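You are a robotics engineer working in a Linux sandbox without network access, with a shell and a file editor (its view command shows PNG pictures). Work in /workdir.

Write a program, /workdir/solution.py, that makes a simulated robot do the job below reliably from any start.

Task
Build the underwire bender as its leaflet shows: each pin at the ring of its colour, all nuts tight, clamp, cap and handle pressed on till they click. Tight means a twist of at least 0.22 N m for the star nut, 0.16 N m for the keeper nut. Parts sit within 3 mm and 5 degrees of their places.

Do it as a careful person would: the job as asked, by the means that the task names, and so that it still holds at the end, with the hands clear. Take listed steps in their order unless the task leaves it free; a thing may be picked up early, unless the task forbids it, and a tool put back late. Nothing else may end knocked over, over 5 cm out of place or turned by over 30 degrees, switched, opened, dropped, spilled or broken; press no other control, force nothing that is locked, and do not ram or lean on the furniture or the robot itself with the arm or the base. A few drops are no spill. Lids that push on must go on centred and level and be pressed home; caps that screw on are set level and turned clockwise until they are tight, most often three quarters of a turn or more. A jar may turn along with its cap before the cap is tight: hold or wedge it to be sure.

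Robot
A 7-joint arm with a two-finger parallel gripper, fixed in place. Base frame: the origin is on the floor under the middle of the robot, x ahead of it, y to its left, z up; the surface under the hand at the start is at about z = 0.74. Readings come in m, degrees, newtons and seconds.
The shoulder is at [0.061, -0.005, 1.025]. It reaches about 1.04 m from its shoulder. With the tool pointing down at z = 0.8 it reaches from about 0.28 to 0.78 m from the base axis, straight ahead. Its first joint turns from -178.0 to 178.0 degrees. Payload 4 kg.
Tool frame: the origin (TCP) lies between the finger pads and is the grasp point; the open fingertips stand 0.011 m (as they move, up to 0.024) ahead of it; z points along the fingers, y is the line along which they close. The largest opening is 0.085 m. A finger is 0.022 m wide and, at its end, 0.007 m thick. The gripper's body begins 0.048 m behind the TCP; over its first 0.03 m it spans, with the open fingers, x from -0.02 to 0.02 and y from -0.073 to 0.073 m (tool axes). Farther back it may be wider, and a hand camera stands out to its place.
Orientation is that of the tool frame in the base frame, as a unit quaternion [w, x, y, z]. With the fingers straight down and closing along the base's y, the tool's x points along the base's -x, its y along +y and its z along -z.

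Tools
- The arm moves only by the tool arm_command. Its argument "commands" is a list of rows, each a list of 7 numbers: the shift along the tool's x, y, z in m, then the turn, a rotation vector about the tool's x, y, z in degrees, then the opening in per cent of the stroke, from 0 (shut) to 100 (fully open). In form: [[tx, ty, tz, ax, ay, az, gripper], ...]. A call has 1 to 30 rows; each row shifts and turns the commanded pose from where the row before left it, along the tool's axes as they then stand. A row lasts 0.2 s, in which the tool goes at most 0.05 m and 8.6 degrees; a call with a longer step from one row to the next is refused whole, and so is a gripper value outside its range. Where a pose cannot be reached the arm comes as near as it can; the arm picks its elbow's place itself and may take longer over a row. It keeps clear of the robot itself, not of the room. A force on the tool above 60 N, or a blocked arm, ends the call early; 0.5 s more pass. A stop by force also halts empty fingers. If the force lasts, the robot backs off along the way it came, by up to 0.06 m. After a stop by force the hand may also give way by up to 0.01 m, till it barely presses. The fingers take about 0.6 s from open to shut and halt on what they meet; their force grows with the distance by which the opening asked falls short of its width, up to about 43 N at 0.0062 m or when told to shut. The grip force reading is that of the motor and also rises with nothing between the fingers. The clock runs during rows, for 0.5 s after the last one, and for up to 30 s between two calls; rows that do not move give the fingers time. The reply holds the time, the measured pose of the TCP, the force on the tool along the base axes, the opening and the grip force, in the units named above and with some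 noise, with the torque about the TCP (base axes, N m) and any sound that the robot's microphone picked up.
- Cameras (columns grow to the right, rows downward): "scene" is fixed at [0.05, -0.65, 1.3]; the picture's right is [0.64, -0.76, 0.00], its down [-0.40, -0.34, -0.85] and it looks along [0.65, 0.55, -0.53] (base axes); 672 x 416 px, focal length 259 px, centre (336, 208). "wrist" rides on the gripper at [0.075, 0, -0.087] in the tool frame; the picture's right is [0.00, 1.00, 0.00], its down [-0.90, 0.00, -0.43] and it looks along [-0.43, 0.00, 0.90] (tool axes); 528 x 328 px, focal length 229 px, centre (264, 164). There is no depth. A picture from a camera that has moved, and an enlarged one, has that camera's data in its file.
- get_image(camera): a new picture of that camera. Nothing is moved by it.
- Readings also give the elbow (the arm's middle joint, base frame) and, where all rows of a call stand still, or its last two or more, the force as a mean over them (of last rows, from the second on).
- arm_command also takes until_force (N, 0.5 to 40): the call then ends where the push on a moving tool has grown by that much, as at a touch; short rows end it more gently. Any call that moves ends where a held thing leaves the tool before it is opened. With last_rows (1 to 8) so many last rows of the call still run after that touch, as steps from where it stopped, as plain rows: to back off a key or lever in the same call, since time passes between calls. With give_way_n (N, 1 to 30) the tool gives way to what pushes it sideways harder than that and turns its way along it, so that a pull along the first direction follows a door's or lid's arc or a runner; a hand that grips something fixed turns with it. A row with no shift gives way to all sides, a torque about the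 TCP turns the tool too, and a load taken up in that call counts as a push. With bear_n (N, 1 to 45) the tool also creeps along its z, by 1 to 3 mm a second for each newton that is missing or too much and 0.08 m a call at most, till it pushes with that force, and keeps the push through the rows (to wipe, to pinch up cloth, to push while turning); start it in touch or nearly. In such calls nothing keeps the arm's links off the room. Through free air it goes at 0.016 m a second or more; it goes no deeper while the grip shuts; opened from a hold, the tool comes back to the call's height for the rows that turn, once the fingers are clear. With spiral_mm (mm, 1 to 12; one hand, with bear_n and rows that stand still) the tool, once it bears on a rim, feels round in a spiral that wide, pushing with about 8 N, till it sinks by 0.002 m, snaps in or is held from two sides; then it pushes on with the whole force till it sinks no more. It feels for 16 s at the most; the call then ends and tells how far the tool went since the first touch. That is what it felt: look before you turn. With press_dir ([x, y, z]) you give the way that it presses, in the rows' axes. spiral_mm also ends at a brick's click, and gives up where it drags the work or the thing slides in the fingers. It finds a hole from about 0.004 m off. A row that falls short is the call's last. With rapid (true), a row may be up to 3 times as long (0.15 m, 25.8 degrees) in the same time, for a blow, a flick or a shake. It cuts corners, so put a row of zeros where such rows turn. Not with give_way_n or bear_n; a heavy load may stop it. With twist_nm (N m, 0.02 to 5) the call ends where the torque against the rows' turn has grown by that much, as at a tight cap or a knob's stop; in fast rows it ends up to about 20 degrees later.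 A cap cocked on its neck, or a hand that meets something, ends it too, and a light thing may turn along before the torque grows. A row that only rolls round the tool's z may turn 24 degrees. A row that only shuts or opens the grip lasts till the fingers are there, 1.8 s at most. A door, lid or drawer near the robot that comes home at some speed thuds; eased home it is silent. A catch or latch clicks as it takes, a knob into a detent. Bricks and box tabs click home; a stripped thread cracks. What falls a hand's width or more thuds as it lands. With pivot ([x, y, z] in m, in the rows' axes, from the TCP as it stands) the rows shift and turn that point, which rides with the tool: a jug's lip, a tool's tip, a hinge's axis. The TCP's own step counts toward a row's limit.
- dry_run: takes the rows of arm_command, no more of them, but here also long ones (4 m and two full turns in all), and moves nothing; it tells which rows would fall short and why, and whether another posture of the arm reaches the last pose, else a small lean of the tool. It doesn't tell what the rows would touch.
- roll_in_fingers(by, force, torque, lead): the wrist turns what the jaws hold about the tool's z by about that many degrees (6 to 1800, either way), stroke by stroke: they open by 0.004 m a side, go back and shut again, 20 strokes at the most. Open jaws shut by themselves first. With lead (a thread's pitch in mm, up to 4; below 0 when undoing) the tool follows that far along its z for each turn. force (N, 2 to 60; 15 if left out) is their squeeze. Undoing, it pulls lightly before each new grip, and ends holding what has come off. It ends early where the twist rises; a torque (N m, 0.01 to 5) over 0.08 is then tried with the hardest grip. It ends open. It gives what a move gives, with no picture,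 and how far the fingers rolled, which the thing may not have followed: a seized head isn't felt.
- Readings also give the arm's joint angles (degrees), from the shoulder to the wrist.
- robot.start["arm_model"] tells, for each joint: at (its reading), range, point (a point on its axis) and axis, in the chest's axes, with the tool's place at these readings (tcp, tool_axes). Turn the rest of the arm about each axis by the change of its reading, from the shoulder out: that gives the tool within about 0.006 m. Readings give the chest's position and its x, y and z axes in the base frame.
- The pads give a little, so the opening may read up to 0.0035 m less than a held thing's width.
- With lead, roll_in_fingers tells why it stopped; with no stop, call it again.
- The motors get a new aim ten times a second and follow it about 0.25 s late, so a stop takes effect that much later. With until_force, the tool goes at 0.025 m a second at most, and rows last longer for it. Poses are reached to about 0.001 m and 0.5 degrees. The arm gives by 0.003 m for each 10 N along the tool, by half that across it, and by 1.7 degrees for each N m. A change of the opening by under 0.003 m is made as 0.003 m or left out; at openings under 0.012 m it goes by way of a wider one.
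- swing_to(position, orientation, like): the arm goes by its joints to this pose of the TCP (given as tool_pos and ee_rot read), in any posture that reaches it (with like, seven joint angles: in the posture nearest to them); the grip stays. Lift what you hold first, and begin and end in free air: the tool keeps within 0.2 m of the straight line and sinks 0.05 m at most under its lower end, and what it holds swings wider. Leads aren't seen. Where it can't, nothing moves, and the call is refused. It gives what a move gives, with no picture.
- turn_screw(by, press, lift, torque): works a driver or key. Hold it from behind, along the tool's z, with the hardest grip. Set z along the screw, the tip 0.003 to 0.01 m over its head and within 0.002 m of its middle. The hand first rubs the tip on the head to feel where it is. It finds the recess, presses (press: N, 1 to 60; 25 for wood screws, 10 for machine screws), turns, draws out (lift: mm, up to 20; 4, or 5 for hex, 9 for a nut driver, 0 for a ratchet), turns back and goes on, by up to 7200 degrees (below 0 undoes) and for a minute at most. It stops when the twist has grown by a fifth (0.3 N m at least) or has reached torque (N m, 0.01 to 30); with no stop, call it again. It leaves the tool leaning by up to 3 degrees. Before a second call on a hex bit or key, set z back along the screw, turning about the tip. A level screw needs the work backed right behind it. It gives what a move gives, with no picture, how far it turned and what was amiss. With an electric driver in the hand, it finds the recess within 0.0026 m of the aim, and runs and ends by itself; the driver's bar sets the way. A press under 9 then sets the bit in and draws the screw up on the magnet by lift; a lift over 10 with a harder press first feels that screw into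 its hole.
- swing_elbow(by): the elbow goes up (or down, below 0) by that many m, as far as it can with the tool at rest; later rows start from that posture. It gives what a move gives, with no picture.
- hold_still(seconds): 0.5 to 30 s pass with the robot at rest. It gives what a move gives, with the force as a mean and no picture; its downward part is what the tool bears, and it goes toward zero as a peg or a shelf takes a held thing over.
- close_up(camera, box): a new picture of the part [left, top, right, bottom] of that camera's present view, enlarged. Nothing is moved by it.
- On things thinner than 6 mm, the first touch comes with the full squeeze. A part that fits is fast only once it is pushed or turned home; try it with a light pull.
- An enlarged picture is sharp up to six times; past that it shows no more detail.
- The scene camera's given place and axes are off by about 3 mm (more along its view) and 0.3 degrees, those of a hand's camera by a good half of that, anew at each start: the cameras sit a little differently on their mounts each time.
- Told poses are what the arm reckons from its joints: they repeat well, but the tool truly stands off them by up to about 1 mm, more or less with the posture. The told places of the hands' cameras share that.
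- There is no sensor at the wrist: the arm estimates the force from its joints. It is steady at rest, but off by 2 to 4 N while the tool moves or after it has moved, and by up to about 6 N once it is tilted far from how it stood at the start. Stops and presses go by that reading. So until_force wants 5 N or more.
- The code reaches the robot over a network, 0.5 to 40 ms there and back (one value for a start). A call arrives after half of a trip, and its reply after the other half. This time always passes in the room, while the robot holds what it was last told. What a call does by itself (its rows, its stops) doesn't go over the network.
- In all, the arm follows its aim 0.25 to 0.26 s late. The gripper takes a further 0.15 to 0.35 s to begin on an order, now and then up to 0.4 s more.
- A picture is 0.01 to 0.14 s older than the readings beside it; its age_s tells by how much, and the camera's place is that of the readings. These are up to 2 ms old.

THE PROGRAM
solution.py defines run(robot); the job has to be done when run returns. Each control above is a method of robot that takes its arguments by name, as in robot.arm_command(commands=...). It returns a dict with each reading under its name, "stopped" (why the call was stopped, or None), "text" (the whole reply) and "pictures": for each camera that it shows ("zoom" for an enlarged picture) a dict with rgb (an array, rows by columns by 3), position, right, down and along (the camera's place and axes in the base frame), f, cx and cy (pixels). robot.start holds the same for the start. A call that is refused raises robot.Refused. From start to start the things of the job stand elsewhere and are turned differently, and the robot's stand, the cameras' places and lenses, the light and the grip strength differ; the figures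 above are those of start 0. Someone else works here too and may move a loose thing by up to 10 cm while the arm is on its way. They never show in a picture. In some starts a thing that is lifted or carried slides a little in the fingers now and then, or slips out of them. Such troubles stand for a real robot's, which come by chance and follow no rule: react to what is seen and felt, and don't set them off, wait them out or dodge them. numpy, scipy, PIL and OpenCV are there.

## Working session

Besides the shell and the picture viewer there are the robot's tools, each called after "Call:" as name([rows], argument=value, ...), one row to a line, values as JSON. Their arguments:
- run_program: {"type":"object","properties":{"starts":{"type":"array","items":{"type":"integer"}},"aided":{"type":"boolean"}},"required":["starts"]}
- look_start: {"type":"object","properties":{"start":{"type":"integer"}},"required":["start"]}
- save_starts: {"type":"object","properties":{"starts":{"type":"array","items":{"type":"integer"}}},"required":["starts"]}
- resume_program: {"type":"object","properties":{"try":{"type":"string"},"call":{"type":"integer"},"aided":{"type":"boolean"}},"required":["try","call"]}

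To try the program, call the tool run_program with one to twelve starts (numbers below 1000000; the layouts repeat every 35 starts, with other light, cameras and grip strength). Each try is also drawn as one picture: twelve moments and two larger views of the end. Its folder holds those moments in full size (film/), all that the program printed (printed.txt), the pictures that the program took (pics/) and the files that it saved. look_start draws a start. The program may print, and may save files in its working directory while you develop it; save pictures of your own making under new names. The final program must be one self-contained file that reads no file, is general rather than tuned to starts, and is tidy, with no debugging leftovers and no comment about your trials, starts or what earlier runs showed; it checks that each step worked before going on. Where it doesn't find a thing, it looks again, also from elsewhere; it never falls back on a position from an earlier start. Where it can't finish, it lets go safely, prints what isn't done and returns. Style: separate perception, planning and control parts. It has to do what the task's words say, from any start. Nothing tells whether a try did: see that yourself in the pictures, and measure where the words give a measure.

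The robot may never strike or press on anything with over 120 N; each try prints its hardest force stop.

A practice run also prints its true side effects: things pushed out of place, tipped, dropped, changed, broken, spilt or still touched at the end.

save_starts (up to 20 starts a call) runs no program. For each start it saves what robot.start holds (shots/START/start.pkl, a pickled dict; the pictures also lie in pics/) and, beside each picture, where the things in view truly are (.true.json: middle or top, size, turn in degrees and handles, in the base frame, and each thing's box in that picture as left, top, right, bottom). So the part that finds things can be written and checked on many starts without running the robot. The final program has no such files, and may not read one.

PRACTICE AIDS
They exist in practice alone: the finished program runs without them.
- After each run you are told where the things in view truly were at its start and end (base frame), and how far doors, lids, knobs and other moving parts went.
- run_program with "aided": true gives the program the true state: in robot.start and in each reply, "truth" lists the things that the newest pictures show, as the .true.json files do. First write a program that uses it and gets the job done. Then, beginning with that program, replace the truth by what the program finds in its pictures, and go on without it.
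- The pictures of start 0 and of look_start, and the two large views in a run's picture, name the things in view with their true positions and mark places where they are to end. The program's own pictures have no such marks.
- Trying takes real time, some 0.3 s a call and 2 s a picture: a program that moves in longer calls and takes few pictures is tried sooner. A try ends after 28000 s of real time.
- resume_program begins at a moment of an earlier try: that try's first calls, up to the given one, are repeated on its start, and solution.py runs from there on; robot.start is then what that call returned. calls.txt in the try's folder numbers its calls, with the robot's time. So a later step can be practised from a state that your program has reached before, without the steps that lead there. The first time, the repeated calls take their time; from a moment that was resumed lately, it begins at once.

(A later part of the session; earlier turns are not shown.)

```bash
cd /workdir && cat exp/phys.py exp/p3.py exp/survey2.py exp/log.py exp/data.py exp/inv.py exp/layouts.py lay.py dev.py build.py exp/show.py
```

```text
def tpose(t):
    sh=SHAPES[t['name']]
    if t['tilt']>60:
        R=turn('z',t['yaw']-105)@turn('y',t['tilt'])
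    else: R=turn('z',t['yaw'])
    return frame(np.array(t['centre'])-R@sh.middle,R)
class Bench:
    def __init__(s,plate,parts):
        s.plate,s.parts=plate,parts; s.z=plate[2,3]-PLATE_THICKNESS
        u,v=np.meshgrid(np.arange(-228,193,8.),np.arange(0,320,8.))
        leaf=np.dstack([u,145-u*0.07+v*0.5,-16+v*0.866]).reshape(-1,3)*MM
        rack=Shape(block(168,210,-25,105,-16,14)).surface
        s.fixed=carry(plate,np.vstack([leaf,rack,np.column_stack([np.arange(-0.6,0.6,0.005),np.full(240,-0.215),np.full(240,-0.016)]),PLATE.surface[PLATE.surface[:,2]>-0.015]]))
    def obstacles(s,without=None):
        return np.vstack([s.fixed]+[carry(p.pose,p.shape.surface) for p in s.parts if p is not without and p.pose is not None])
def say(arm,tag):
    r=arm.reply
    print(f"  {tag}: t={r['time']:.1f} err",(arm.pose-arm.aim)[:3,3]*1e3,'z %.1f'%(arm.pose[2,3]*1e3),'F',arm.force,'M',np.array(r['moment']),'w %.1f'%(arm.width*1e3),'gf',r['grasp_force'],arm.stopped,{k:r[k] for k in r if k not in ('stopped','text','time','tool_pos','ee_rot','force','moment','grip_width','grasp_force','joint angles','elbow','truth','pictures','chest position','chest axes',"joints allow a turn about the tool's z of")} or '')
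def trim(arm,goal,tol=0.35*MM,tries=3):
    for k in range(tries):
        err=goal[:3,3]-arm.pose[:3,3]
        if np.linalg.norm(err[:2])<tol: break
        arm.follow([shifted(arm.aim,err*(1,1,0))],rest=2)
    print('   trim',k,(goal-arm.pose)[:3,3]*1e3,round(gap_between(goal,arm.pose)[1],2))
def in_hand(view,part,hold):
    R=view.tool[:3,:3]; pose=view.tool@hold
    turns=[R[:,1]*3.0,R[:,0]*0.5]+([] if part.is_round else [pose[:3,2]*2.0])
    pose=align([view],part.shape,pose,freedoms([R[:,0]*2*MM,R[:,1]*0.7*MM,R[:,2]*0.1*MM],turns),6.0)
    return inverse(view.tool)@pose,edge_support([view],part.shape,pose)
class Job:
    def __init__(s,robot,state):
        s.arm=Arm(robot); s.reach=Reach(state['start']); s.arm.mount=state['mount']; s.arm.opening=state.get("opening",STROKE)
        s.bench=Bench(state['plate'],state['parts']); s.plan=Planner(s.reach,s.bench)
    def part(s,name,seated=False): return [p for p in s.bench.parts if p.name==name and p.seated==seated][0]
    def seat(s,step,plate=None):
        base=s.bench.plate if step.carrier is None else s.part(step.carrier,True).pose
        pose=base@frame(np.array(step.seat)*MM)
        return pose if plate is None else plate@inverse(s.bench.plate)@pose
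    def pick(s,part,move):
        arm=s.arm; arm.opening=move.opening
        arm.glide(s.plan.route(arm.aim,shifted(move.pick,HOVER*UP),hand_boxes(move.opening)))
        TAG[0]='pre '+part.name; view=arm.look(part.middle,part.shape.size.max()*1.2+0.03)
        lying=abs(part.pose[2,2])<0.9
        pose=align([view],part.shape,part.pose,on_bench(3*MM,3.0*(lying or not part.is_round),0.4*MM),10.0)
        print('  seen',(pose-part.pose)[:3,3]*1e3,round(yaw_of(pose)-yaw_of(part.pose),2),'support %.2f'%edge_support([view],part.shape,pose))
        pick=pose@inverse(part.pose)@move.pick; part.pose=pose
        arm.follow([shifted(pick,(HOVER-5*MM)*UP),shifted(pick,20*MM*UP)],rest=0,until_force=10)
        arm.follow([pick],until_force=8); say(arm,'down')
        arm.grip(0); say(arm,'grip')
        hold=squared_up(inverse(arm.pose)@pose,move.pinch)
        arm.glide([shifted(arm.aim,HOVER*UP)],rest=0); say(arm,'lift')
        return hold
    def bring(s,part,move,hold,step):
        arm=s.arm
        above=shifted(move.place,(step.entry+22)*MM*UP)
        arm.glide(s.plan.route(arm.aim,above,np.vstack([hand_boxes(arm.width),load_box(part.shape,hold)]),part))
        TAG[0]='hand '+part.name; view=arm.look(carry(arm.pose@hold,part.shape.middle),part.shape.size.max()*1.1+0.015)
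        _pickle.dump(hold,open('hold%03d.pkl'%view.number,'wb')); new,sup=in_hand(view,part,hold); print('  in hand',(new-hold)[:3,3]*1e3,np.degrees(Rotation.from_matrix(new[:3,:3]@hold[:3,:3].T).as_rotvec()),'support %.2f'%sup,'w',arm.width)
        hold=new
        TAG[0]='wide '+part.name; view=arm.look()
        view.screens+= [(part.shape,view.tool@hold)]+[(p.shape,p.pose) for p in s.bench.parts if p.seated]
        seat=s.seat(step)
        plate=align([view],PLATE,s.bench.plate,on_bench(1*MM,0.2,0.5*MM),3.0,pivot=seat[:3,3]); local=s.seat(step,plate)
        print('  plate',(local-seat)[:3,3]*1e3,'support %.2f'%edge_support([view],PLATE,plate))
        if step.carrier:
            car=s.part(step.carrier,True); start=plate@inverse(s.bench.plate)@car.pose
            view.screens=[x for x in view.screens if x[0] is not car.shape]+[(PLATE,plate)]
            got=align([view],car.shape,start,on_bench(0.5*MM,1.5,0.3*MM),4.0,pivot=start[:3,3]); new=got@frame(np.array(step.seat)*MM)
            print('  carrier',(new-local)[:3,3]*1e3,round(yaw_of(inverse(start)@got),2),'support %.2f'%edge_support([view],car.shape,got)); local=new
            car.pose=s.bench.plate@inverse(plate)@got
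        if part.is_round:
            now=arm.pose@hold; local=local@flat(0,0,0,yaw_of(inverse(local)@now))
        place=local@inverse(hold)
        ready=shifted(place,(step.entry+3)*MM*UP)
        arm.glide([ready]); trim(arm,ready)
        return place,hold
    def lower(s,place,force=10,deeper=1.0):
        arm=s.arm
        arm.follow([shifted(arm.aim,(place[2,3]-deeper*MM-arm.pose[2,3])*UP)],rest=0,until_force=force); say(arm,'lower')
        print('   left',(arm.pose-place)[:3,3]*1e3)
        return arm.pose[2,3]-place[2,3]
    def release(s,part,move,hold,step):
        arm=s.arm; arm.grip(move.opening); say(arm,'open')
        arm.glide([shifted(arm.aim,(step.entry*MM+0.035)*UP)]); 
        seat=s.seat(step); part.pose=seat; part.seated=True
        s.check(part,seat)
    def check(s,part,seat):
        arm=s.arm
        TAG[0]='post '+part.name; view=arm.look(part.middle,part.shape.size.max()*1.2+0.05)
        view.screens+=[(p.shape,p.pose) for p in s.bench.parts if p.seated and p is not part]+[(PLATE,s.bench.plate)]
        part.pose=align([view],part.shape,seat,on_bench(0.5*MM,1.0*(not part.is_round),1*MM),4.0)
        print('  post',(inverse(seat)@part.pose)[:3,3]*1e3,round(yaw_of(inverse(seat)@part.pose),2),'support %.2f'%edge_support([view],part.shape,part.pose),
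           [(np.round(carry(inverse(s.bench.plate),t['centre'])*1e3,1).tolist(),t['tilt'],t['yaw']) for t in view_truth(arm) if t['name']==part.name])
    def loose(s,step,lean=45):
        part=s.part(step.name); t=_time.process_time()
        move=s.plan.move(part,[(0,s.seat(step))],(step.entry+22)*MM,lean)
        for rep in range(3):
            if move is not None: break
            move=s.plan.move(part,s.plan.standing(part),HOVER,55) or s.plan.move(part,s.plan.lying(part),HOVER,55)
            print(step.name,'stage cost %.1f'%move.cost,tool_angles(move.pick),tool_angles(move.place),move.place[:3,3],'plan %.1f s'%(_time.process_time()-t))
            hold=s.pick(part,move); goal=move.place@move.hold; arm=s.arm
            arm.glide(s.plan.route(arm.aim,shifted(move.place,0.03*UP),np.vstack([hand_boxes(arm.width),load_box(part.shape,hold)]),part))
            TAG[0]='hand '+part.name; view=arm.look(carry(arm.pose@hold,part.shape.middle),part.shape.size.max()*1.1+0.015)
            _pickle.dump(hold,open('hold%03d.pkl'%view.number,'wb')); new,sup=in_hand(view,part,hold); print('  in hand',(new-hold)[:3,3]*1e3,np.degrees(Rotation.from_matrix(new[:3,:3]@hold[:3,:3].T).as_rotvec()),'support %.2f'%sup,'w',arm.width)
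            place=goal@inverse(new); print('   to',tool_angles(place)); arm.glide([shifted(place,0.008*UP)],rest=0); s.lower(place,6); arm.grip(move.opening); part.pose=goal
            arm.glide([shifted(arm.aim,HOVER*UP)],rest=0)
            move=s.plan.move(part,[(0,s.seat(step))],(step.entry+22)*MM,lean)
        print(step.name,'cost %.1f'%move.cost,tool_angles(move.pick),tool_angles(move.place),'plan %.1f s'%(_time.process_time()-t))
        hold=s.pick(part,move); place,hold=s.bring(part,move,hold,step)
        return part,move,hold,place
def view_truth(arm):
    t=arm._truth or []
    return t['things'] if isinstance(t,dict) else t
def dump(job,name,**extra):
    _pickle.dump(dict(plate=job.bench.plate,mount=job.arm.mount,opening=job.arm.opening,aim=job.arm.aim,time=job.arm.reply['time'],parts=[(p.name,p.pose,p.seated) for p in job.bench.parts],extra=extra),open(f'state_{name}.pkl','wb'))
def restore(robot,blob):
    import base64
    d=_pickle.loads(base64.b64decode(blob)); d['parts']=[Part(*p) for p in d['parts']]; d['start']=STATE['start']
    robot.start.setdefault('pictures',{})
    if 'wrist' not in robot.start['pictures']: robot.start['pictures']['wrist']=dict(f=228.6,rgb=np.zeros((328,528,3)))
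    job=Job(robot,d); job.arm.aim=d['aim']; return job,d['extra']
def tr(job,name): print('   truth',[(np.round(carry(inverse(job.bench.plate),t['centre'])*1e3,1).tolist(),t['tilt'],t['yaw']) for t in view_truth(job.arm) if t['name']==name])
def screw(job,part,by,lead,torque):
    arm=job.arm
    for k in range(3):
        r=arm.call('roll_in_fingers',by=by,force=15,torque=torque,lead=lead); print('   ',[l for l in r['text'].split('\n') if l.split(':')[0] not in ('time','tool_pos','ee_rot','force','mean force','chest position','chest axes','elbow')]); arm.aim=arm.pose; arm.opening=arm.width; say(arm,'roll')
        TAG[0]='roll'; arm.look(carry(arm.pose,(0,0,0.015)),0.08); tr(job,part.name)
        if r['fingers rolled']<by-5: break
        by=360
def run(robot):
    job,ex=restore(robot,BLOB); arm=job.arm; arm.aim=arm.pose; arm.opening=arm.width
    step=STEPS[4]; part=job.part('star nut')
    screw(job,part,720,1.5,0.3)
    arm.glide([shifted(arm.aim,0.045*UP)]); part.pose=job.seat(step); part.seated=True; job.check(part,part.pose); dump(job,'star')
    for n,step in list(enumerate(STEPS))[5:]:
        part,move,hold,place=job.loose(step,{'screw':0,'press':10,'loose':45}[step.fit])
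        left=job.lower(place,7); dump(job,f'touch{n}',place=place,hold=hold)
        if step.fit=='press':
            if left>3*MM:
                for k in range(3):
                    if job.lower(place,10)<3*MM: break
            tr(job,part.name)
            if step.name!='roller cap':
                arm.grip(move.opening); seat=place@hold; top=carry(seat,(0,0,part.shape.box[1,2]))
                R=tool_rotation(tool_angles(place)[0]); press=frame(top+fingertip(0)*UP,R)
                arm.glide([shifted(arm.aim,0.045*UP)]); part.pose=seat; job.check(part,seat); arm.grip(0)
                arm.glide([shifted(press,0.012*UP)]); place=press; hold=inverse(press)@seat
                job.lower(press,6)
            for k in range(12):
                arm.follow([shifted(arm.aim,-2.5*MM*UP)],rest=2); say(arm,'push'); print('     left',(arm.pose-place)[:3,3]*1e3)
                if arm.force[2]>45 or 'heard' in arm.reply: break
            TAG[0]='pushed'; arm.look(carry(arm.pose,(0,0,0.015)),0.08); tr(job,part.name)
            arm.follow([shifted(arm.aim,(arm.pose[2,3]-arm.aim[2,3]+2*MM)*UP)],rest=2); say(arm,'ease')
        elif step.fit=='screw':
            screw(job,part,1800,1.25,0.22)
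        elif left>3*MM:
            print('STUCK'); TAG[0]='stuck'; arm.look(); return
        job.release(part,move,hold,step); dump(job,f'done{n}')
def viewpoint(reach, spot, azimuth, height):
    bearing=reach.bearing(spot)
    for back in np.arange(0,0.3,0.02):
        eye=spot+height*UP-back*np.array([np.cos(np.radians(bearing)),np.sin(np.radians(bearing)),0])
        R=tool_rotation(azimuth,25.5+np.degrees(np.arctan2(back,height))*0.7)
        pose=frame(eye-R@MOUNT[:3,3],R)
        if reach.slack([pose])[0]>2: return pose
    return None
def run(robot):
    arm=Arm(robot); reach=Reach(robot.start)
    v=View(robot.start['pictures']['wrist'],arm.pose,MOUNT,arm.width)
    s,plate=find_plate(v,0.74); print('plate %.2f'%s,plate[:3,3],round(yaw_of(plate)),end=' ')
    arm.glide([shifted(arm.aim,max(1.1-arm.aim[2,3],0)*UP)],rest=0)
    b=reach.bearing(arm.pose[:3,3]); p=reach.shoulder+turn('z',b)@(0.42,0,0); p[2]=1.1
    home=frame(p,tool_rotation(b,25))
    arm.swing(home,reach.joints([home])[0])
    if s<0.65:
        TAG[0]='high'; arm.glide([home]); v=arm.look(); s,plate=find_plate(v,0.74); print('plate',s,plate[:3,3],yaw_of(plate))
    TAG[0]='survey'; views=[]
    for x,y in [(0.12,-0.09),(0.36,-0.09),(0.36,0.10),(0.12,0.10),(-0.12,0.10),(-0.36,0.10),(-0.36,-0.09),(-0.12,-0.09)]:
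        pose=viewpoint(reach,carry(plate,(x,y,-PLATE_THICKNESS)),yaw_of(plate)+90,0.30)
        if pose is None: print('no view',x,y); continue
        arm.glide(reach.blend(arm.aim,pose)); views.append(arm.look())
    plate=align(views,PLATE,plate,on_bench(3*MM,1,3*MM)); print('%.2f'%edge_support(views,PLATE,plate),np.round(arm.joints),end=' ')
    TAG[0]='hand'
    c=carry(plate,(-0.02,-0.03,0))
    b=reach.bearing(c)
    for az in (-120,-40,40,120):
        pose=frame(c+0.12*UP,tool_rotation(b+az,0))
        if reach.slack([pose])[0]<0: print('skip',az); continue
        arm.glide(reach.blend(arm.aim,pose)); arm.look()
    print(np.round(arm.joints))
    _pickle.dump(dict(plate=plate,truth=robot.start.get('truth')),open('plate.pkl','wb'))
import pickle as _pickle, time as _time
np.set_printoptions(precision=2, suppress=True, linewidth=200)
_count=[0]; TAG=['']
_look=Arm.look
def _logged(self,*a,**k):
    view=_look(self,*a,**k)
    _count[0]+=1
    pic=dict(self._picture); pic['rgb']=cv2.imencode('.png',np.asarray(pic['rgb'])[...,::-1])[1].tobytes()
    _pickle.dump(dict(picture=pic,tool=self.pose,opening=self.width,mount=self.mount,truth=self._truth,time=self.reply['time']),open('v%03d_%s.pkl'%(_count[0],TAG[0].replace(' ','_')),'wb'))
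    view.number=_count[0]
    return view
Arm.look=_logged
_call=Arm.call
def _called(self,control,**k):
    r=_call(self,control,**k)
    if r.get('pictures'): self._picture=list(r['pictures'].values())[0]; self._truth=r.get('truth')
    return r
Arm.call=_called
from dev import *
import os
RUNS=sorted([os.path.basename(r) for r in glob.glob('runs/010_start*')+glob.glob('runs/018_start*')],key=lambda r:int(r.split('start')[1]))
def survey(run):
    f=f'runs/{run}/cal.pkl'
    if not os.path.exists(f):
        P=pickle.load(open(f'runs/{run}/plate.pkl','rb'))['plate']
        pickle.dump(calibrate(loads(run,'survey')+loads(run,'hand'),P),open(f,'wb'))
    plate,mount=pickle.load(open(f,'rb'))
    V=loads(run,'survey',mount); T={}
    for v in V+loads(run,'hand',mount):
        for t in v.truth: T[(t['name'],tuple(t['centre']))]=t
    return V,plate,mount,list(T.values())
def tpose(t,plate=None):
    sh=SHAPES[t['name']]
    R=turn('z',t['yaw']-105)@turn('y',t['tilt']) if t['tilt']>60 else turn('z',t['yaw'])
    return frame(np.array(t['centre'])-R@sh.middle,R)
from exp.data import *
runs=[r for r in RUNS if r[9:] not in ('5','13') or r[:3]>'018'] if len(sys.argv)<4 else sys.argv[3:]
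for run in runs[int(sys.argv[1])::int(sys.argv[2])]:
    V,plate,mount,T=survey(run); t0=time.time()
    B=Bench(plate,bench_colour(V,plate)); F=Finder(V,B,(-0.54,-0.27),(0.52,0.32)); B.top=F.bench_top()
    B.find_missing(F); B.clutter=F.clutter(); out=[]
    for p in B.parts[2:]:
        if p.pose is None: out.append('MISSING '+p.name); continue
        near=min(T,key=lambda t:np.linalg.norm(t['centre']-p.middle)); d=np.linalg.norm(near['centre']-p.middle)
        if near['name']!=p.name or d>0.0035 or p.score<0.45 or abs(near['tilt']-lean_of(p.pose))>6 or (not p.is_round and abs(wrapped(yaw_of(p.pose)-near['yaw']))>3): out.append('%s %.2f at %s is %s %.0fmm lean %.0f/%d'%(p.name,p.score,np.round(carry(inverse(plate),p.middle)[:2]*1e3),near['name'],d*1e3,lean_of(p.pose),near['tilt']))
    print(run,'%.0fs'%(time.time()-t0),len(B.clutter),out,flush=True)
    pickle.dump(dict(plate=plate,white=B.white,top=B.top,clutter=B.clutter,parts=[(p.name,p.pose) for p in B.parts]),open(f'runs/{run}/bench.pkl','wb'))
    ch=F.charts[0]; im=ch.merge(V,[ch.lay(v,v.rgb,0.008) for v in V],0.008,1e-6).astype(np.uint8).copy()
    for q in B.clutter[np.argsort(B.clutter[:,2])]:
        c=np.round(ch.cells(q)).astype(int); h=min((q[2]-B.z)/0.1,1); im[max(c[1]-1,0):c[1]+1,max(c[0]-1,0):c[0]+1]=(255*h,255*(1-h),255)
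    for p in B.located(): cv2.polylines(im,[cv2.convexHull(np.round(ch.cells(p.points)).astype(np.int32))],True,(0,255,0))
    cv2.polylines(im,[np.round(ch.cells(B.top)).astype(np.int32)],True,(255,0,0))
    Image.fromarray(im[::-1]).save(f'runs/{run}/bench.png')
from dev import *
from lay import truth
def plate_of(i):
    T=truth(i); g=[t for t in T if t['name']=='green stop pin']; r=[t for t in T if t['name']=='red stop pin']
    if g: return flat(*g[0]['centre'][:2],0.756,g[0]['yaw'])@flat(-0.189,-0.0395,0)
    return flat(*r[0]['centre'][:2],0.756,r[0]['yaw'])@flat(-0.189,-0.0835,0)
if __name__=='__main__':
    ims=[]
    for i in range(35):
        P=plate_of(i); print(i,P[:2,3],round(yaw_of(P)),end=' | ')
        s=pickle.load(open(f'shots/{i}/start.pkl','rb')); v=View(s['pictures']['wrist'],toolpose(s),MOUNT,s['grip_width'])
        im=ortho(v,P,-16,-560,560,-260,330,0.36,0); cv2.putText(im,str(i),(3,14),0,0.5,(255,0,255)); ims.append(im)
    sheet(ims,'v/a.png',5)
import json,collections,numpy as np
def truth(i):
    T={}
    for c in ['scene','wrist']:
        for t in json.load(open(f'shots/{i}/pics/000_{c}.true.json'))['things']:
            T[(t['name'],tuple(t['centre']))]=t
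    return list(T.values())
if __name__=='__main__':
    D=collections.defaultdict(list)
    for i in range(35):
        for t in truth(i): D[t['name']].append((i,t))
    for n,L in list(D.items())[14:]:
        print(n,len(L),L[0])
    for n in ['bending arm','wire former','arm handle','green stop pin','red stop pin','black lock pin']:
        print(n,' '.join(f"{i}:({t['centre'][0]:.2f},{t['centre'][1]:.2f},{t['yaw']:.0f}{',T%d'%t['tilt'] if t['tilt'] and n!='arm handle' else ''}{',UP' if not t['tilt'] and n=='arm handle' else ''})" for i,t in D[n]))
import glob, json, pickle, sys, time
from PIL import Image
def _load():
    return '\n'.join(open(f).read() for f in sorted(glob.glob('/workdir/src/[a-z]_*.py')))
exec(compile(_load(),'src','exec'),globals())
def pic(path):
    if path.endswith('.png'): path=path[:-4]
    d=json.load(open(path+'.json')); d['rgb']=np.array(Image.open(path+'.png').convert('RGB')); return d
def toolpose(d):
    q=d['ee_rot']; return frame(d['tool_pos'],Rotation.from_quat([*q[1:],q[0]]).as_matrix())
def draw(view,items,scale=1,crop=None):
    im=cv2.resize(view.rgb.astype(np.uint8),None,fx=scale,fy=scale,interpolation=cv2.INTER_CUBIC)
    for k,(shape,pose) in enumerate(items):
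        p,t=visible_edges(view,shape,pose,5.0/scale)
        for u in view.project(carry(pose,p)):
            x,y=np.round((u+0.5)*scale-0.5).astype(int)
            im[max(y,0):y+1,max(x,0):x+1]=[(0,255,0),(255,0,255),(0,255,255)][k%3]
    return im
def sheet(ims,out,cols=3):
    h=max(i.shape[0] for i in ims); w=max(i.shape[1] for i in ims)
    W=np.zeros((h*((len(ims)+cols-1)//cols),w*cols,3),np.uint8)
    for k,i in enumerate(ims): W[(k//cols)*h:(k//cols)*h+i.shape[0],(k%cols)*w:(k%cols)*w+i.shape[1]]=i
    Image.fromarray(W).save(out)
def ortho(view,pose,z,x0,x1,y0,y1,s,grid=10):
    xs=np.arange(x0,x1,1/s); ys=np.arange(y1,y0,-1/s)
    X,Y=np.meshgrid(xs,ys)
    P=carry(pose,np.dstack([X,Y,np.full_like(X,z)])*MM)
    im=sample(view.rgb,view.project(P)).clip(0,255).astype(np.uint8).copy()
    if grid:
        for x in range(int(np.ceil(x0/grid))*grid,int(x1),grid):
            c=int(round((x-x0)*s)); im[::4,c]=(0,255,255); cv2.putText(im,str(x),(c+1,10),0,0.35,(255,255,0))
        for y in range(int(np.ceil(y0/grid+1e-6))*grid,int(y1),grid):
            c=int(round((y1-y)*s)); im[c,::4]=(0,255,255); cv2.putText(im,str(y),(1,c-1),0,0.35,(255,255,0))
    return im
def raw_edges(shape,eye,step):
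    found=[p for s in shape.solids for p in s.edges(eye,step)]
    return np.vstack([p for p,_ in found]),np.vstack([t for _,t in found])
def parfit(groups,build,P,sig,poses,psig=(1e-3,1e-3,1e-3,5e-3,5e-3,5e-3),widths=(6,4,3,2,1.5,1.2,1.2),common=(3e-3,3e-3,3e-3,0,0,0.03)):
    """groups: lists of views that share a pose; P params (mm); sig dict of free ones"""
    names=list(sig); P=dict(P); poses=list(poses); n=len(names); G=len(groups)
    spread=np.array([sig[k] for k in names]+list(psig)*G+[max(c,1e-9) for c in common]); moved=np.zeros(len(spread))
    for w in widths:
        shape=build(P); alts=[build({**P,k:P[k]+1e-4}) for k in names]; M=[]
        for g,views in enumerate(groups):
            pose=poses[g]
            for v in views:
                eye=carry(inverse(pose),v.eye); step=3.01*v.pixel_size(carry(pose,shape.middle))
                p,t=raw_edges(shape,eye,step); ok=~shape.blocks(p,eye)&v.shows(carry(pose,p))
                if ok.sum()<5: continue
                W=carry(pose,p[ok]); px,nr=image_normals(v,W,t[ok]@pose[:3,:3].T)
                Jm=motion_jacobian(v,W,nr,pose[:3,3]); J=np.zeros((ok.sum(),len(spread)))
                J[:,n+6*g:n+6*g+6]=Jm; J[:,-6:]=Jm
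                for i,a in enumerate(alts):
                    q,_=raw_edges(a,eye,step)
                    if q.shape==p.shape: J[:,i]=(((q-p)[ok]@pose[:3,:3].T)*Jm[:,:3]).sum(1)/1e-4
                M.append((J,*edge_peaks(v,px,nr,2.5*w+1)))
        st=settle(M,spread,moved,np.geomspace(w,max(w/1.5,0.8),5)); moved+=st
        for i,k in enumerate(names): P[k]+=st[i]
        poses=[nudged(poses[g],st[n+6*g:n+6*g+6]+st[-6:],poses[g][:3,3]) for g in range(G)]
    print({k:round(float(P[k]),2) for k in names})
    return P,poses

def view_of(d,mount=MOUNT): return View(d,toolpose(d),mount,d['grip_width'])

def load(path,mount=None):
    d=pickle.load(open(path,'rb')); p=d['picture']
    p['rgb']=cv2.imdecode(np.frombuffer(p['rgb'],np.uint8),1)[...,::-1].copy()
    v=View(p,d['tool'],d['mount'] if mount is None else mount,d['opening']); v.truth=d['truth']; v.told=d['tool']; v.picture=p; v.path=path
    return v
def loads(run,tag='',mount=None): return [load(f,mount) for f in sorted(glob.glob(f'/workdir/runs/{run}/v*_{tag}*.pkl'))]
np.set_printoptions(precision=2,suppress=True,linewidth=200)
import glob,sys
text=''.join(open(f).read() for f in sorted(glob.glob('/workdir/src/[a-z]_*.py')))
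for extra in sys.argv[1:]: text+='\n\n'+open(extra).read()
open('/workdir/solution.py','w').write(text)
compile(text,'solution.py','exec'); print(len(text.splitlines()),'lines')
from dev import *
run=sys.argv[1]; pat=sys.argv[2] if len(sys.argv)>2 else ''; cols=int(sys.argv[3]) if len(sys.argv)>3 else 4; sc=float(sys.argv[4]) if len(sys.argv)>4 else 0.8
import re
ims=[]
for f in sorted(glob.glob(f'runs/{run}/v*.pkl')):
    if re.search(pat,f.split('/')[-1]):
        im=cv2.resize(load(f).rgb.astype(np.uint8),None,fx=sc,fy=sc,interpolation=cv2.INTER_AREA); cv2.putText(im,f.split('/')[-1][:-4],(3,12),0,0.42,(255,0,255)); ims.append(im)
sheet(ims,'v/a.png',cols); print(len(ims))
```

```bash
cd /workdir && ls; ls runs; ls shots | head -50; du -sh runs; ls start0/pics
```

```text
build.py
dev.py
exp
lay.py
mont.py
pics
runs
shots
solution.py
src
start0
v
002_start1
003_start0
005_start0
006_start0
007_start0
008_start0
009_start0
010_start0
010_start12
010_start7
011_start0
012_start0
013_start0
014_start0
015_start0
016_start0
017_start0
018_start1
018_start10
018_start11
018_start13
018_start14
018_start2
018_start3
018_start4
018_start5
018_start6
018_start8
018_start9
0
1
10
11
12
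13
14
15
16
17
18
19
2
20
21
22
23
24
25
26
27
28
29
3
30
31
32
33
34
4
5
6
7
8
9
337M	runs
000_scene.json
000_scene.png
000_wrist.json
000_wrist.png
```

View /workdir/start0/pics/000_wrist.png

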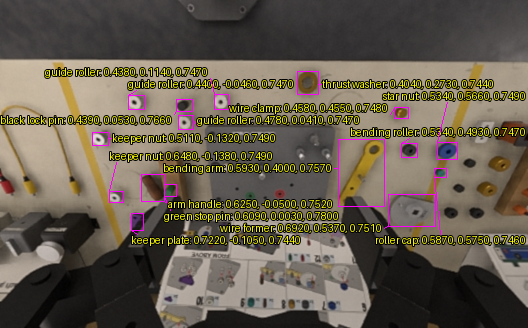

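```bash
cd /workdir && cat runs/017_start0/printed.txt | cut -c1-230 | head -190
```

```text
    ['moment: [-0.13, 0.32, 0.04]', 'grip_width: 0.0485', 'grasp_force: 0.2', 'joint angles: [20.5, 44.0, 0.5, 82.7, -1.0, 53.2, -21.1]', 'fingers rolled: 12.0', 'strokes: 2', 'stopped: the twist at the wrist rose to the torque as
  roll: t=330.8 err [0. 0. 0.] z 830.6 F [1.9 1.2 0.2] M [-0.13  0.32  0.04] w 48.5 gf 0.2 the twist at the wrist rose to the torque asked for {'mean force': [1.85, 1.28, 0.42], 'fingers rolled': 12.0, 'strokes': 2}
   truth [([1.2, -0.9, 49.5], 0, 142.0)]
  post [ 0.42 -0.36  0.12] 0.0 support 0.78 [([1.2, -0.9, 49.5], 0, 142.0)]
bending roller cost 13.1 [120. -10.  -0.] [ 94.02 -10.    -0.  ] plan 0.6 s
  seen [ 0.61  0.79 -0.54] 0.0 support 0.76
  down: t=341.4 err [-0.1  -0.15  0.14] z 767.3 F [0.6 2.  2.1] M [-0.27  0.32  0.04] w 32.4 gf 0.0 None {'mean force': [0.85, 2.11, 2.05]}
  grip: t=342.5 err [ 0.   -0.05  0.24] z 767.4 F [0.6 1.9 2.3] M [-0.25  0.3   0.04] w 23.5 gf 42.9 None {'mean force': [0.61, 1.98, 2.23]}
  lift: t=343.4 err [-0.2  -0.25  1.24] z 818.4 F [ 1.4  0.1 -1.4] M [-0.04  0.22 -0.02] w 23.5 gf 42.5 None 
  in hand [-0.38  0.11  0.12] [-0.16 -0.49  0.  ] support 0.75 w 0.0235
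  plate [ 0.15 -0.3   0.26] support 0.88
  carrier [-0.01  0.17 -0.03] 0.01 support 0.93
   trim 2 [0.12 0.38 0.21] 0.23
  lower: t=353.9 err [-0.37  0.46  0.79] z 801.3 F [ 0.  -0.5  3.7] M [0.22 0.05 0.08] w 23.5 gf 42.9 None 
   left [-0.22  0.22 -0.01]
  open: t=355.0 err [-0.27  0.36 -0.31] z 800.2 F [-0.1  0.3  3.2] M [0.05 0.04 0.05] w 32.4 gf 0.1 None {'mean force': [-0.29, -0.13, 3.68]}
  post [-0.16  0.22  0.65] 0.0 support 0.86 [([64.2, -1.0, 25.5], 0, -40.0)]
wire clamp cost 3.5 [50. -0. -0.] [-23.04  -0.     0.  ] plan 0.1 s
  seen [-0.39  1.33 -0.2 ] 0.0 support 0.81
  down: t=363.5 err [0.49 0.67 0.4 ] z 768.1 F [2.1 0.7 2.2] M [-0.23  0.44  0.07] w 26.4 gf 0.0 None {'mean force': [2.12, 0.52, 2.15]}
  grip: t=364.6 err [0.39 0.57 0.4 ] z 768.1 F [ 1.8 -0.8  0.7] M [-0.01  0.4   0.07] w 17.5 gf 42.7 None {'mean force': [1.97, -0.39, 1.04]}
  lift: t=365.5 err [ 0.39 -0.23  0.9 ] z 818.6 F [-0.5  0.1  0.4] M [-0.08  0.1   0.  ] w 17.5 gf 42.7 None 
  in hand [0.2  0.33 0.07] [-0.79 -0.93  0.01] support 0.64 w 0.0175
  plate [ 0.09 -0.12  0.26] support 0.83
  carrier [-0.12  0.14 -0.1 ] 0.06 support 0.88
   trim 2 [-0.79  0.35  0.17] 0.35
  lower: t=375.3 err [0. 0. 0.] z 813.8 F [1.  1.1 2.3] M [-0.15  0.19  0.1 ] w 17.5 gf 42.6 stopped in row 1: the force on the tool changed by as much as was asked; the commanded pose now lies on the row's line, as far along as t
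   left [-0.21 -0.25  0.83]
   truth [([-5.9, -35.9, 70.5], 0, -60.0)]
  post [-0.46 -0.23  0.23] 0.0 support 0.74 [([-5.9, -35.9, 38.5], 0, -60.0)]
  lower: t=381.7 err [0. 0. 0.] z 825.9 F [ 1.5 -0.8  2.5] M [-0.04  0.26  0.08] w 0.0 gf 33.1 stopped in row 1: the force on the tool changed by as much as was asked; the commanded pose now lies on the row's line, as far along as
   left [0.4  0.68 1.1 ]
  push: t=382.9 err [0.2 0.2 2.4] z 825.8 F [ 0.3 -0.8  7.4] M [-0.14  0.29  0.06] w 0.0 gf 32.5 None {'mean force': [0.24, -0.7, 7.29]}
     left [0.6  0.88 1.  ]
  push: t=384.0 err [0.2 0.1 4.8] z 825.7 F [ 0.2 -0.4 10.3] M [-0.13  0.29  0.07] w 0.0 gf 33.6 None {'mean force': [0.16, -0.35, 10.32]}
     left [0.6  0.78 0.9 ]
  push: t=385.1 err [0.2 0.1 7.2] z 825.6 F [-1.4 -1.  15.7] M [-0.16  0.34  0.06] w 0.0 gf 33.2 None {'mean force': [-1.31, -0.94, 15.29]}
     left [0.6  0.78 0.8 ]
  push: t=386.2 err [0.2 0.1 9.7] z 825.6 F [-2.4 -1.4 19.2] M [-0.18  0.38  0.06] w 0.0 gf 33.4 None {'mean force': [-2.46, -1.4, 19.12]}
     left [0.6  0.78 0.8 ]
  push: t=387.3 err [ 0.2  0.1 12.1] z 825.5 F [-3.5 -1.7 22.8] M [-0.2   0.41  0.06] w 0.0 gf 32.6 None {'mean force': [-3.48, -1.79, 22.69]}
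     left [0.6  0.78 0.7 ]
  push: t=388.4 err [ 0.   0.  13.4] z 824.3 F [-5.  -2.  26.9] M [-0.21  0.45  0.06] w 0.0 gf 32.9 None {'mean force': [-5.04, -2.04, 27.08], 'heard': 'snap'}
     left [ 0.4   0.68 -0.5 ]
   truth [([-5.9, -36.9, 37.5], 1, -60.0)]
  ease: t=389.6 err [ 0.   0.  -0.7] z 825.6 F [2.1 0.6 1. ] M [-0.16  0.38  0.03] w 0.0 gf 34.8 None {'mean force': [1.9, 0.57, 1.56]}
  open: t=390.9 err [ 0.   0.  -0.7] z 825.6 F [2.  0.6 1.1] M [-0.16  0.36  0.02] w 25.9 gf 0.0 None {'mean force': [2.07, 0.57, 1.13]}
  post [-0.    0.03 -0.41] 0.0 support 0.83 [([-4.9, -36.9, 37.5], 0, -60.0)]
arm handle stage cost 38.0 [113.  -0.  -0.] [-10.  -0.   0.] [ 0.59 -0.08  0.76] plan 0.8 s
  seen [ 1.19  1.55 -0.15] -1.51 support 0.85
  down: t=402.1 err [-0.7  -0.49 -1.01] z 758.5 F [1.  2.3 1.5] M [-0.45  0.24  0.01] w 70.3 gf 0.1 None {'mean force': [0.95, 2.09, 1.67]}
  grip: t=403.7 err [-0.6  -0.59 -0.61] z 758.9 F [0.5 1.8 0.9] M [-0.39  0.16  0.01] w 61.9 gf 42.0 None {'mean force': [0.65, 1.98, 1.17]}
  lift: t=404.6 err [-0.4  -0.19 -0.21] z 809.3 F [1.8 0.6 0.1] M [-0.08  0.41  0.  ] w 61.9 gf 42.4 None 
  in hand [0.27 1.02 0.53] [-1.02  1.01  0.01] support 0.77 w 0.0619
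   to [-9.98 -0.82  1.02]
  lower: t=410.8 err [ 0.12 -0.28  0.17] z 759.3 F [ 2.  -0.7  3.9] M [0.05 0.29 0.01] w 61.9 gf 42.1 None 
   left [ 0.12 -0.28 -0.06]
arm handle stage cost 31.1 [80. 45. -0.] [-150.  -45.   -0.] [ 0.57 -0.09  0.79] plan 1.5 s
  seen [ 0.2   0.61 -0.46] 0.4 support 0.78
  down: t=421.0 err [-0.3  -0.43 -0.36] z 765.0 F [1.  0.7 1.8] M [-0.33  0.19  0.3 ] w 34.1 gf 0.0 None {'mean force': [0.85, 0.56, 1.78]}
  grip: t=422.1 err [-0.3  -0.43 -0.26] z 765.1 F [0.6 0.7 2.2] M [-0.35  0.18  0.28] w 25.2 gf 42.5 None {'mean force': [0.87, 0.67, 2.04]}
  lift: t=423.1 err [-1.1  -0.03 -0.46] z 814.9 F [0.7 0.1 1.7] M [-0.26  0.1   0.17] w 25.2 gf 42.5 None 
  in hand [-1.44  0.1   1.21] [-0.21 -3.04  0.  ] support 0.70 w 0.0252
   to [-150.1   -41.91    0.21]
  lower: t=432.9 err [ 0.46 -1.06  1.14] z 790.1 F [2.5 0.1 5.9] M [-0.26  0.51  0.24] w 25.2 gf 43.3 None 
   left [ 0.46 -1.06  0.52]
arm handle cost 0.0 [-10.  -0.  -0.] [10.02  0.    0.  ] plan 1.8 s
  seen [ 0.23 -0.71  0.1 ] 0.0 support 0.73
  down: t=443.7 err [-0.12 -0.42 -0.89] z 788.8 F [ 1.6 -1.   2.4] M [ 0.19  0.34 -0.11] w 33.1 gf 0.2 None {'mean force': [1.89, -0.96, 2.55]}
  grip: t=444.9 err [-0.12 -0.62 -0.79] z 788.9 F [ 1.3 -0.2  1.2] M [ 0.05  0.25 -0.1 ] w 24.7 gf 43.3 None {'mean force': [1.38, -0.32, 1.48]}
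  lift: t=445.8 err [ 0.08 -0.92 -0.19] z 839.5 F [0.9 0.4 1.1] M [-0.12  0.15  0.01] w 24.7 gf 42.8 None 
  in hand [-0.13  0.08 -0.02] [0.09 1.87 0.  ] support 0.74 w 0.0247
  plate [ 0.01 -0.54  0.28] support 0.83
  carrier [0.06 0.29 0.02] -0.02 support 0.85
   trim 2 [-0.27 -0.34  0.07] 0.33
  lower: t=454.4 err [0. 0. 0.] z 825.5 F [ 0.4  0.1 -0.2] M [-0.03  0.   -0.15] w 24.7 gf 42.6 stopped in row 1: the force on the tool changed by as much as was asked; the commanded pose now lies on the row's line, as far along a
   left [-0.33  0.14  2.93]
   truth [([132.2, -1.2, 92.5], 0, -138.0)]
  post [0.06 0.32 1.05] 0.0 support 0.76 [([132.2, -1.2, 50.5], 0, -136.0)]
  lower: t=460.9 err [0. 0. 0.] z 861.4 F [ 0.2 -1.2  2. ] M [ 0.19  0.13 -0.04] w 0.0 gf 34.2 stopped in row 1: the force on the tool changed by as much as was asked; the commanded pose now lies on the row's line, as far along as
   left [1.05 0.3  1.85]
  push: t=462.0 err [-0.2  0.1  2.3] z 861.2 F [0.3 0.2 6.3] M [-0.06  0.19 -0.07] w 0.0 gf 33.1 None {'mean force': [0.39, 0.21, 6.05]}
     left [0.85 0.4  1.65]
  push: t=463.1 err [-0.3  0.2  4.7] z 861.1 F [ 0.8 -0.2  9.1] M [-0.04  0.32 -0.06] w 0.0 gf 33.0 None {'mean force': [0.09, -0.15, 9.48]}
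     left [0.75 0.5  1.55]
  push: t=464.2 err [-0.5  0.   6.2] z 860.1 F [ 0.1 -1.  13.4] M [ 0.05  0.37 -0.01] w 0.0 gf 33.2 None {'mean force': [0.02, -1.1, 13.47], 'heard': 'snap'}
     left [0.55 0.3  0.55]
   truth [([132.2, -1.2, 49.5], 0, -136.0)]
  ease: t=465.4 err [-0.9 -0.1 -0.7] z 861.4 F [ 1.3  0.  -0.2] M [-0.06  0.25 -0.04] w 0.0 gf 33.6 None {'mean force': [1.76, -0.4, 0.6]}
  open: t=466.7 err [-0.8 -0.1 -0.7] z 861.4 F [ 1.3  0.  -0.2] M [-0.06  0.26 -0.04] w 34.1 gf 0.1 None {'mean force': [1.29, -0.02, -0.18]}
  post [0.21 0.06 0.4 ] 0.0 support 0.70 [([132.2, -1.2, 49.5], 0, -136.0)]
roller cap stage cost 7.1 [50. 20. -0.] [ 8. 20. -0.] [0.46 0.42 0.77] plan 0.1 s
  seen [ 0.62  0.57 -0.09] 0.0 support 0.86
  down: t=476.3 err [-0.61  0.47  0.25] z 769.4 F [2.  0.2 1.7] M [-0.08  0.37  0.09] w 24.0 gf 0.1 None {'mean force': [2.19, 0.22, 1.7]}
  grip: t=477.4 err [-0.51  0.57  0.45] z 769.6 F [2.2 0.7 2. ] M [-0.13  0.41  0.08] w 16.1 gf 43.1 None {'mean force': [2.08, 0.43, 1.83]}
  lift: t=478.3 err [-0.51  0.07  0.55] z 819.7 F [ 2.4 -0.8 -0.6] M [0.09 0.36 0.18] w 16.1 gf 42.5 None 
  in hand [-0.03  0.09 -0.04] [ 0.08 -0.31 -0.  ] support 0.74 w 0.0161
   to [ 8.11 20.15 -0.08]
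  lower: t=482.7 err [0.23 0.41 0.19] z 769.4 F [3.1 0.3 3.4] M [-0.16  0.48  0.01] w 16.1 gf 42.8 None 
   left [ 0.23  0.41 -0.25]
roller cap cost 8.4 [50. -0. -0.] [90.  0. -0.] plan 0.3 s
  seen [ 0.5   0.18 -0.27] 0.0 support 0.81
  down: t=490.8 err [-0.09  0.26 -0.3 ] z 766.4 F [2.8 0.  2.1] M [ 0.06  0.51 -0.04] w 24.5 gf 0.1 None {'mean force': [2.67, 0.19, 1.96]}
  grip: t=492.0 err [ 0.01  0.36 -0.2 ] z 766.5 F [2.9 0.1 2.4] M [ 0.05  0.52 -0.03] w 15.6 gf 43.4 None {'mean force': [2.78, 0.12, 2.15]}
  lift: t=492.9 err [ 0.11  0.06 -0.6 ] z 816.1 F [ 0.  -0.7  0. ] M [ 0.1   0.   -0.05] w 15.6 gf 43.0 None 
  in hand [-0.68  0.09  0.03] [-0.1  -1.11 -0.  ] support 0.67 w 0.0156
  plate [ 0.13 -0.07  0.33] support 0.83
  carrier [-0.12  0.02 -0.  ] -0.13 support 0.75
   trim 2 [ 0.42  0.31 -0.53] 0.24
  lower: t=502.2 err [0. 0. 0.] z 816.7 F [ 1.8 -1.3  1.5] M [0.12 0.27 0.1 ] w 15.6 gf 42.4 stopped in row 1: the force on the tool changed by as much as was asked; the commanded pose now lies on the row's line, as far along as t
   left [-0.32 -0.61  2.03]
   truth [([64.2, -1.0, 70.5], 0, 50.0)]
  push: t=503.3 err [0.3 0.  2.3] z 816.5 F [ 0.5 -1.7  6.3] M [0.09 0.31 0.1 ] w 15.6 gf 42.7 None {'mean force': [0.42, -1.64, 6.01]}
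     left [-0.02 -0.61  1.83]
  push: t=504.4 err [0.4 0.  4.8] z 816.5 F [ 0.  -2.9  9.6] M [0.07 0.31 0.1 ] w 15.6 gf 43.1 None {'mean force': [0.1, -2.8, 9.62]}
     left [ 0.08 -0.61  1.83]
  push: t=505.5 err [0.4 0.  7.2] z 816.4 F [-1.1 -3.1 13.2] M [0.05 0.35 0.1 ] w 15.6 gf 42.5 None {'mean force': [-1.13, -3.17, 13.18]}
     left [ 0.08 -0.61  1.73]
  push: t=506.6 err [0.5 0.  9.6] z 816.3 F [-2.8 -3.6 18.4] M [0.05 0.39 0.11] w 15.6 gf 42.9 None {'mean force': [-2.87, -3.71, 18.4]}
     left [ 0.18 -0.61  1.63]
  push: t=507.8 err [ 0.5  0.  12. ] z 816.2 F [-3.8 -4.1 21.7] M [0.07 0.42 0.1 ] w 15.6 gf 42.8 None {'mean force': [-3.9, -4.02, 21.75]}
     left [ 0.18 -0.61  1.53]
  push: t=508.9 err [ 0.5  0.  13.4] z 815.1 F [-5.  -3.4 24.9] M [-0.1   0.53  0.11] w 15.6 gf 42.6 None {'mean force': [-4.96, -3.52, 24.81], 'heard': 'snap'}
     left [ 0.18 -0.61  0.43]
   truth [([64.2, -1.0, 40.5], 0, 51.0)]
  ease: t=510.0 err [ 0.5  0.  -2. ] z 815.1 F [ 4.5 -0.8 -2.8] M [-0.03  0.26  0.11] w 15.6 gf 43.4 None {'mean force': [4.54, -0.81, -2.4]}
  open: t=511.6 err [ 0.5  0.  -2. ] z 815.1 F [2.1 0.1 0.4] M [0.   0.35 0.13] w 24.5 gf 0.0 None {'mean force': [2.25, -0.06, 0.46]}
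  post [0.42 0.06 1.44] 0.0 support 0.79 [([64.2, -1.0, 40.5], 0, 51.0)]
guide roller cost 0.3 [-10.  -0.  -0.] [30.13  0.    0.  ] plan 0.0 s
  seen [ 1.    0.1  -0.16] 0.0 support 0.79
  down: t=521.0 err [-0.2   0.2   0.11] z 766.1 F [2.5 0.1 1.2] M [0.   0.41 0.05] w 32.4 gf 0.1 None {'mean force': [2.35, 0.06, 0.94]}
  grip: t=522.1 err [-0.2   0.2   0.21] z 766.2 F [2.4 0.1 1.2] M [0.   0.4  0.05] w 22.8 gf 42.6 None {'mean force': [2.46, 0.18, 1.25]}
  lift: t=523.0 err [-0.3   0.3   0.81] z 816.8 F [ 0.8 -0.3  1. ] M [-0.09  0.18  0.05] w 22.8 gf 42.1 None 
  in hand [-0.25  0.09  0.15] [ 0.06 -0.14  0.  ] support 0.67 w 0.0228
  plate [-0.15 -0.32  0.08] support 0.76
   trim 2 [-0.03 -0.54  1.21] 0.34
  lower: t=532.9 err [-0.29  0.15 -0.32] z 799.0 F [2.3 0.1 4.5] M [0.04 0.24 0.03] w 22.8 gf 42.8 None 
   left [-0.57  0.04 -0.11]
  open: t=534.0 err [-0.59  0.05 -1.12] z 798.2 F [ 1.7 -0.3  3.7] M [0.06 0.28 0.05] w 31.9 gf 0.1 None {'mean force': [1.78, -0.2, 4.07]}
  post [ 0.11 -0.42  1.4 ] 0.0 support 0.79 [([-122.9, -40.6, 24.5], 0, 30.0), ([151.0, -92.2, -8.5], 0, -73.0), ([77.9, -132.1, -8.5], 0, -163.0)]
guide roller cost 0.3 [-20.  -0.  -0.] [3.13 0.   0.  ] plan 0.1 s
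  seen [ 0.72  0.58 -0.14] 0.0 support 0.78
  down: t=542.2 err [0.18 0.22 0.19] z 766.2 F [2.2 1.3 1.5] M [-0.08  0.35 -0.01] w 31.9 gf 0.1 None {'mean force': [2.25, 1.31, 1.57]}
  grip: t=543.4 err [0.28 0.22 0.29] z 766.3 F [2.2 1.2 2. ] M [-0.05  0.34 -0.02] w 24.0 gf 43.2 None {'mean force': [2.2, 1.2, 1.73]}
  lift: t=544.3 err [0.08 0.02 0.49] z 816.5 F [1.3 0.3 1. ] M [-0.04  0.27 -0.04] w 24.0 gf 42.9 None 
  in hand [-0.3   0.06  0.22] [ 0.32 -0.33  0.  ] support 0.73 w 0.024
  plate [-0.    0.21  0.07] support 0.85
   trim 0 [0.24 0.04 0.76] 0.15
  lower: t=550.0 err [0.06 0.06 0.28] z 799.3 F [ 0.9 -1.4  3.9] M [0.04 0.13 0.04] w 24.0 gf 43.0 None 
   left [0.06 0.06 0.04]
  open: t=551.1 err [-0.14 -0.04 -0.92] z 798.1 F [1.5 0.  2.5] M [-0.05  0.29  0.04] w 32.9 gf 0.0 None {'mean force': [1.05, -0.43, 3.05]}
  post [-0.42  0.12  0.86] 0.0 support 0.81 [([-122.9, -40.6, 24.5], 0, 30.0), ([-73.9, -39.7, 24.5], 0, -50.0), ([77.9, -132.1, -8.5], 0, -163.0)]
guide roller cost 20.7 [ 20. -10.  -0.] [  3.13 -10.     0.  ] plan 0.7 s
  seen [ 1.33  0.48 -0.11] 0.0 support 0.81
  down: t=559.6 err [-0.43  0.03 -0.09] z 767.5 F [0.3 0.2 2.6] M [0.01 0.08 0.01] w 32.9 gf 0.0 None {'mean force': [0.38, 0.23, 2.5]}
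  grip: t=560.9 err [-0.33  0.03  0.01] z 767.6 F [0.4 0.1 2.8] M [0.01 0.08 0.01] w 23.3 gf 42.9 None {'mean force': [0.42, 0.19, 2.67]}
  lift: t=561.9 err [-0.33  0.63  0.71] z 818.3 F [ 1.6 -0.2  1.2] M [ 0.08  0.31 -0.11] w 23.3 gf 43.0 None 
  in hand [-0.25  0.13  0.02] [0.01 0.26 0.  ] support 0.63 w 0.0233
  plate [-0.37  0.14 -0.08] support 0.85
   trim 2 [-0.51  0.42  0.32] 0.25
  lower: t=570.6 err [-0.07  0.    1.26] z 800.7 F [ 1.5 -0.4  5.2] M [ 0.07  0.31 -0.08] w 23.3 gf 42.6 None 
   left [ 0.41 -0.62  0.58]
  open: t=571.7 err [-0.27 -0.1  -1.14] z 798.3 F [1.6 0.7 2.3] M [-0.03  0.13 -0.07] w 31.9 gf 0.0 None {'mean force': [1.49, 0.28, 3.36]}
  post [ 0.28 -0.16  0.26] 0.0 support 0.79 [([-122.9, -40.6, 24.5], 0, 30.0), ([-73.9, -39.7, 24.5], 0, -50.0), ([-98.0, -65.7, 24.5], 0, -179.0)]
keeper plate cost 3.8 [-58.  -0.  -0.] [-89.87  -0.     0.  ] plan 0.0 s
  seen [ 0.97  0.21 -0.45] -0.14 support 0.92
  down: t=581.6 err [0.35 0.17 0.01] z 762.9 F [2.3 0.2 2.5] M [ 0.05  0.34 -0.07] w 54.0 gf 0.1 None {'mean force': [2.3, 0.14, 2.41]}
  grip: t=583.2 err [0.55 0.17 0.31] z 763.2 F [2.3 0.2 2.7] M [ 0.04  0.35 -0.06] w 46.1 gf 42.8 None {'mean force': [2.28, 0.19, 2.67]}
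  lift: t=584.1 err [ 0.65 -0.23  1.01] z 813.9 F [ 0.7 -0.2  1.3] M [0.09 0.08 0.08] w 46.1 gf 43.0 None 
  in hand [-0.18  0.36 -0.02] [0.24 0.   0.14] support 0.88 w 0.0461
  plate [-0.11  0.25  0.56] support 0.86
   trim 2 [ 0.32  0.15 -0.53] 0.06
  lower: t=594.6 err [ 0.73 -0.61  1.06] z 810.3 F [ 2.  -0.2  3.6] M [0.16 0.45 0.04] w 46.1 gf 42.3 None 
   left [ 0.08  0.15 -0.47]
  open: t=595.6 err [ 0.53 -0.61 -0.04] z 809.2 F [2.3 0.7 1.4] M [0.01 0.39 0.03] w 54.7 gf 0.1 None {'mean force': [1.97, 0.46, 2.25]}
  post [-0.5  -0.15  0.07] -0.33 support 0.89 [([-97.9, -52.7, 35.5], 0, -90.0)]
keeper nut cost 0.0 [-20.  -0.  -0.] [22.13  0.    0.  ] plan 0.0 s
  seen [ 0.88  0.26 -0.64] 0.0 support 0.60
  down: t=604.4 err [ 0.12 -0.26 -0.44] z 769.1 F [1.6 1.5 1.8] M [-0.27  0.3  -0.02] w 31.7 gf 0.1 None {'mean force': [1.28, 1.2, 1.68]}
  grip: t=605.5 err [ 0.42 -0.06  0.46] z 770.0 F [ 0.8 -0.4 -0.4] M [ 0.08  0.17 -0.06] w 23.5 gf 43.3 None {'mean force': [1.18, 0.11, 0.26]}
  lift: t=606.5 err [-0.18 -0.16  0.26] z 819.8 F [ 1.7 -0.4  0.8] M [0.06 0.36 0.  ] w 23.5 gf 42.9 None 
  in hand [-0.06  0.28  0.02] [-0.47 -0.01  0.02] support 0.59 w 0.0235
  plate [-0.03 -0.03  0.03] support 0.80
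   trim 2 [-0.59 -0.32 -0.08] 0.2
  lower: t=616.2 err [0. 0. 0.] z 831.6 F [ 1.6 -0.1  1.3] M [ 0.06  0.26 -0.1 ] w 22.8 gf 42.9 stopped in row 1: the force on the tool changed by as much as was asked; the commanded pose now lies on the row's line, as far along a
   left [0.59 0.02 6.38]
    ['moment: [-0.08, 0.29, 0.03]', 'grip_width: 0.0343', 'grasp_force: 0.1', 'joint angles: [55.3, 50.8, 40.8, 79.9, -35.3, 61.0, -166.2]', 'fingers rolled: 900.0', 'strokes: 6']
  roll: t=677.2 err [0. 0. 0.] z 828.0 F [1.5 0.9 2.7] M [-0.08  0.29  0.03] w 34.3 gf 0.1 None {'mean force': [1.53, 0.92, 2.72], 'fingers rolled': 900.0, 'strokes': 6}
   truth [([-122.9, -39.6, 53.5], 0, -50.0), ([330.4, 77.4, -6.5], 0, -113.0)]
  open: t=678.4 err [0. 0. 0.] z 828.0 F [1.5 0.9 2.7] M [-0.07  0.3   0.03] w 31.7 gf 0.1 None {'mean force': [1.51, 0.92, 2.75]}
```

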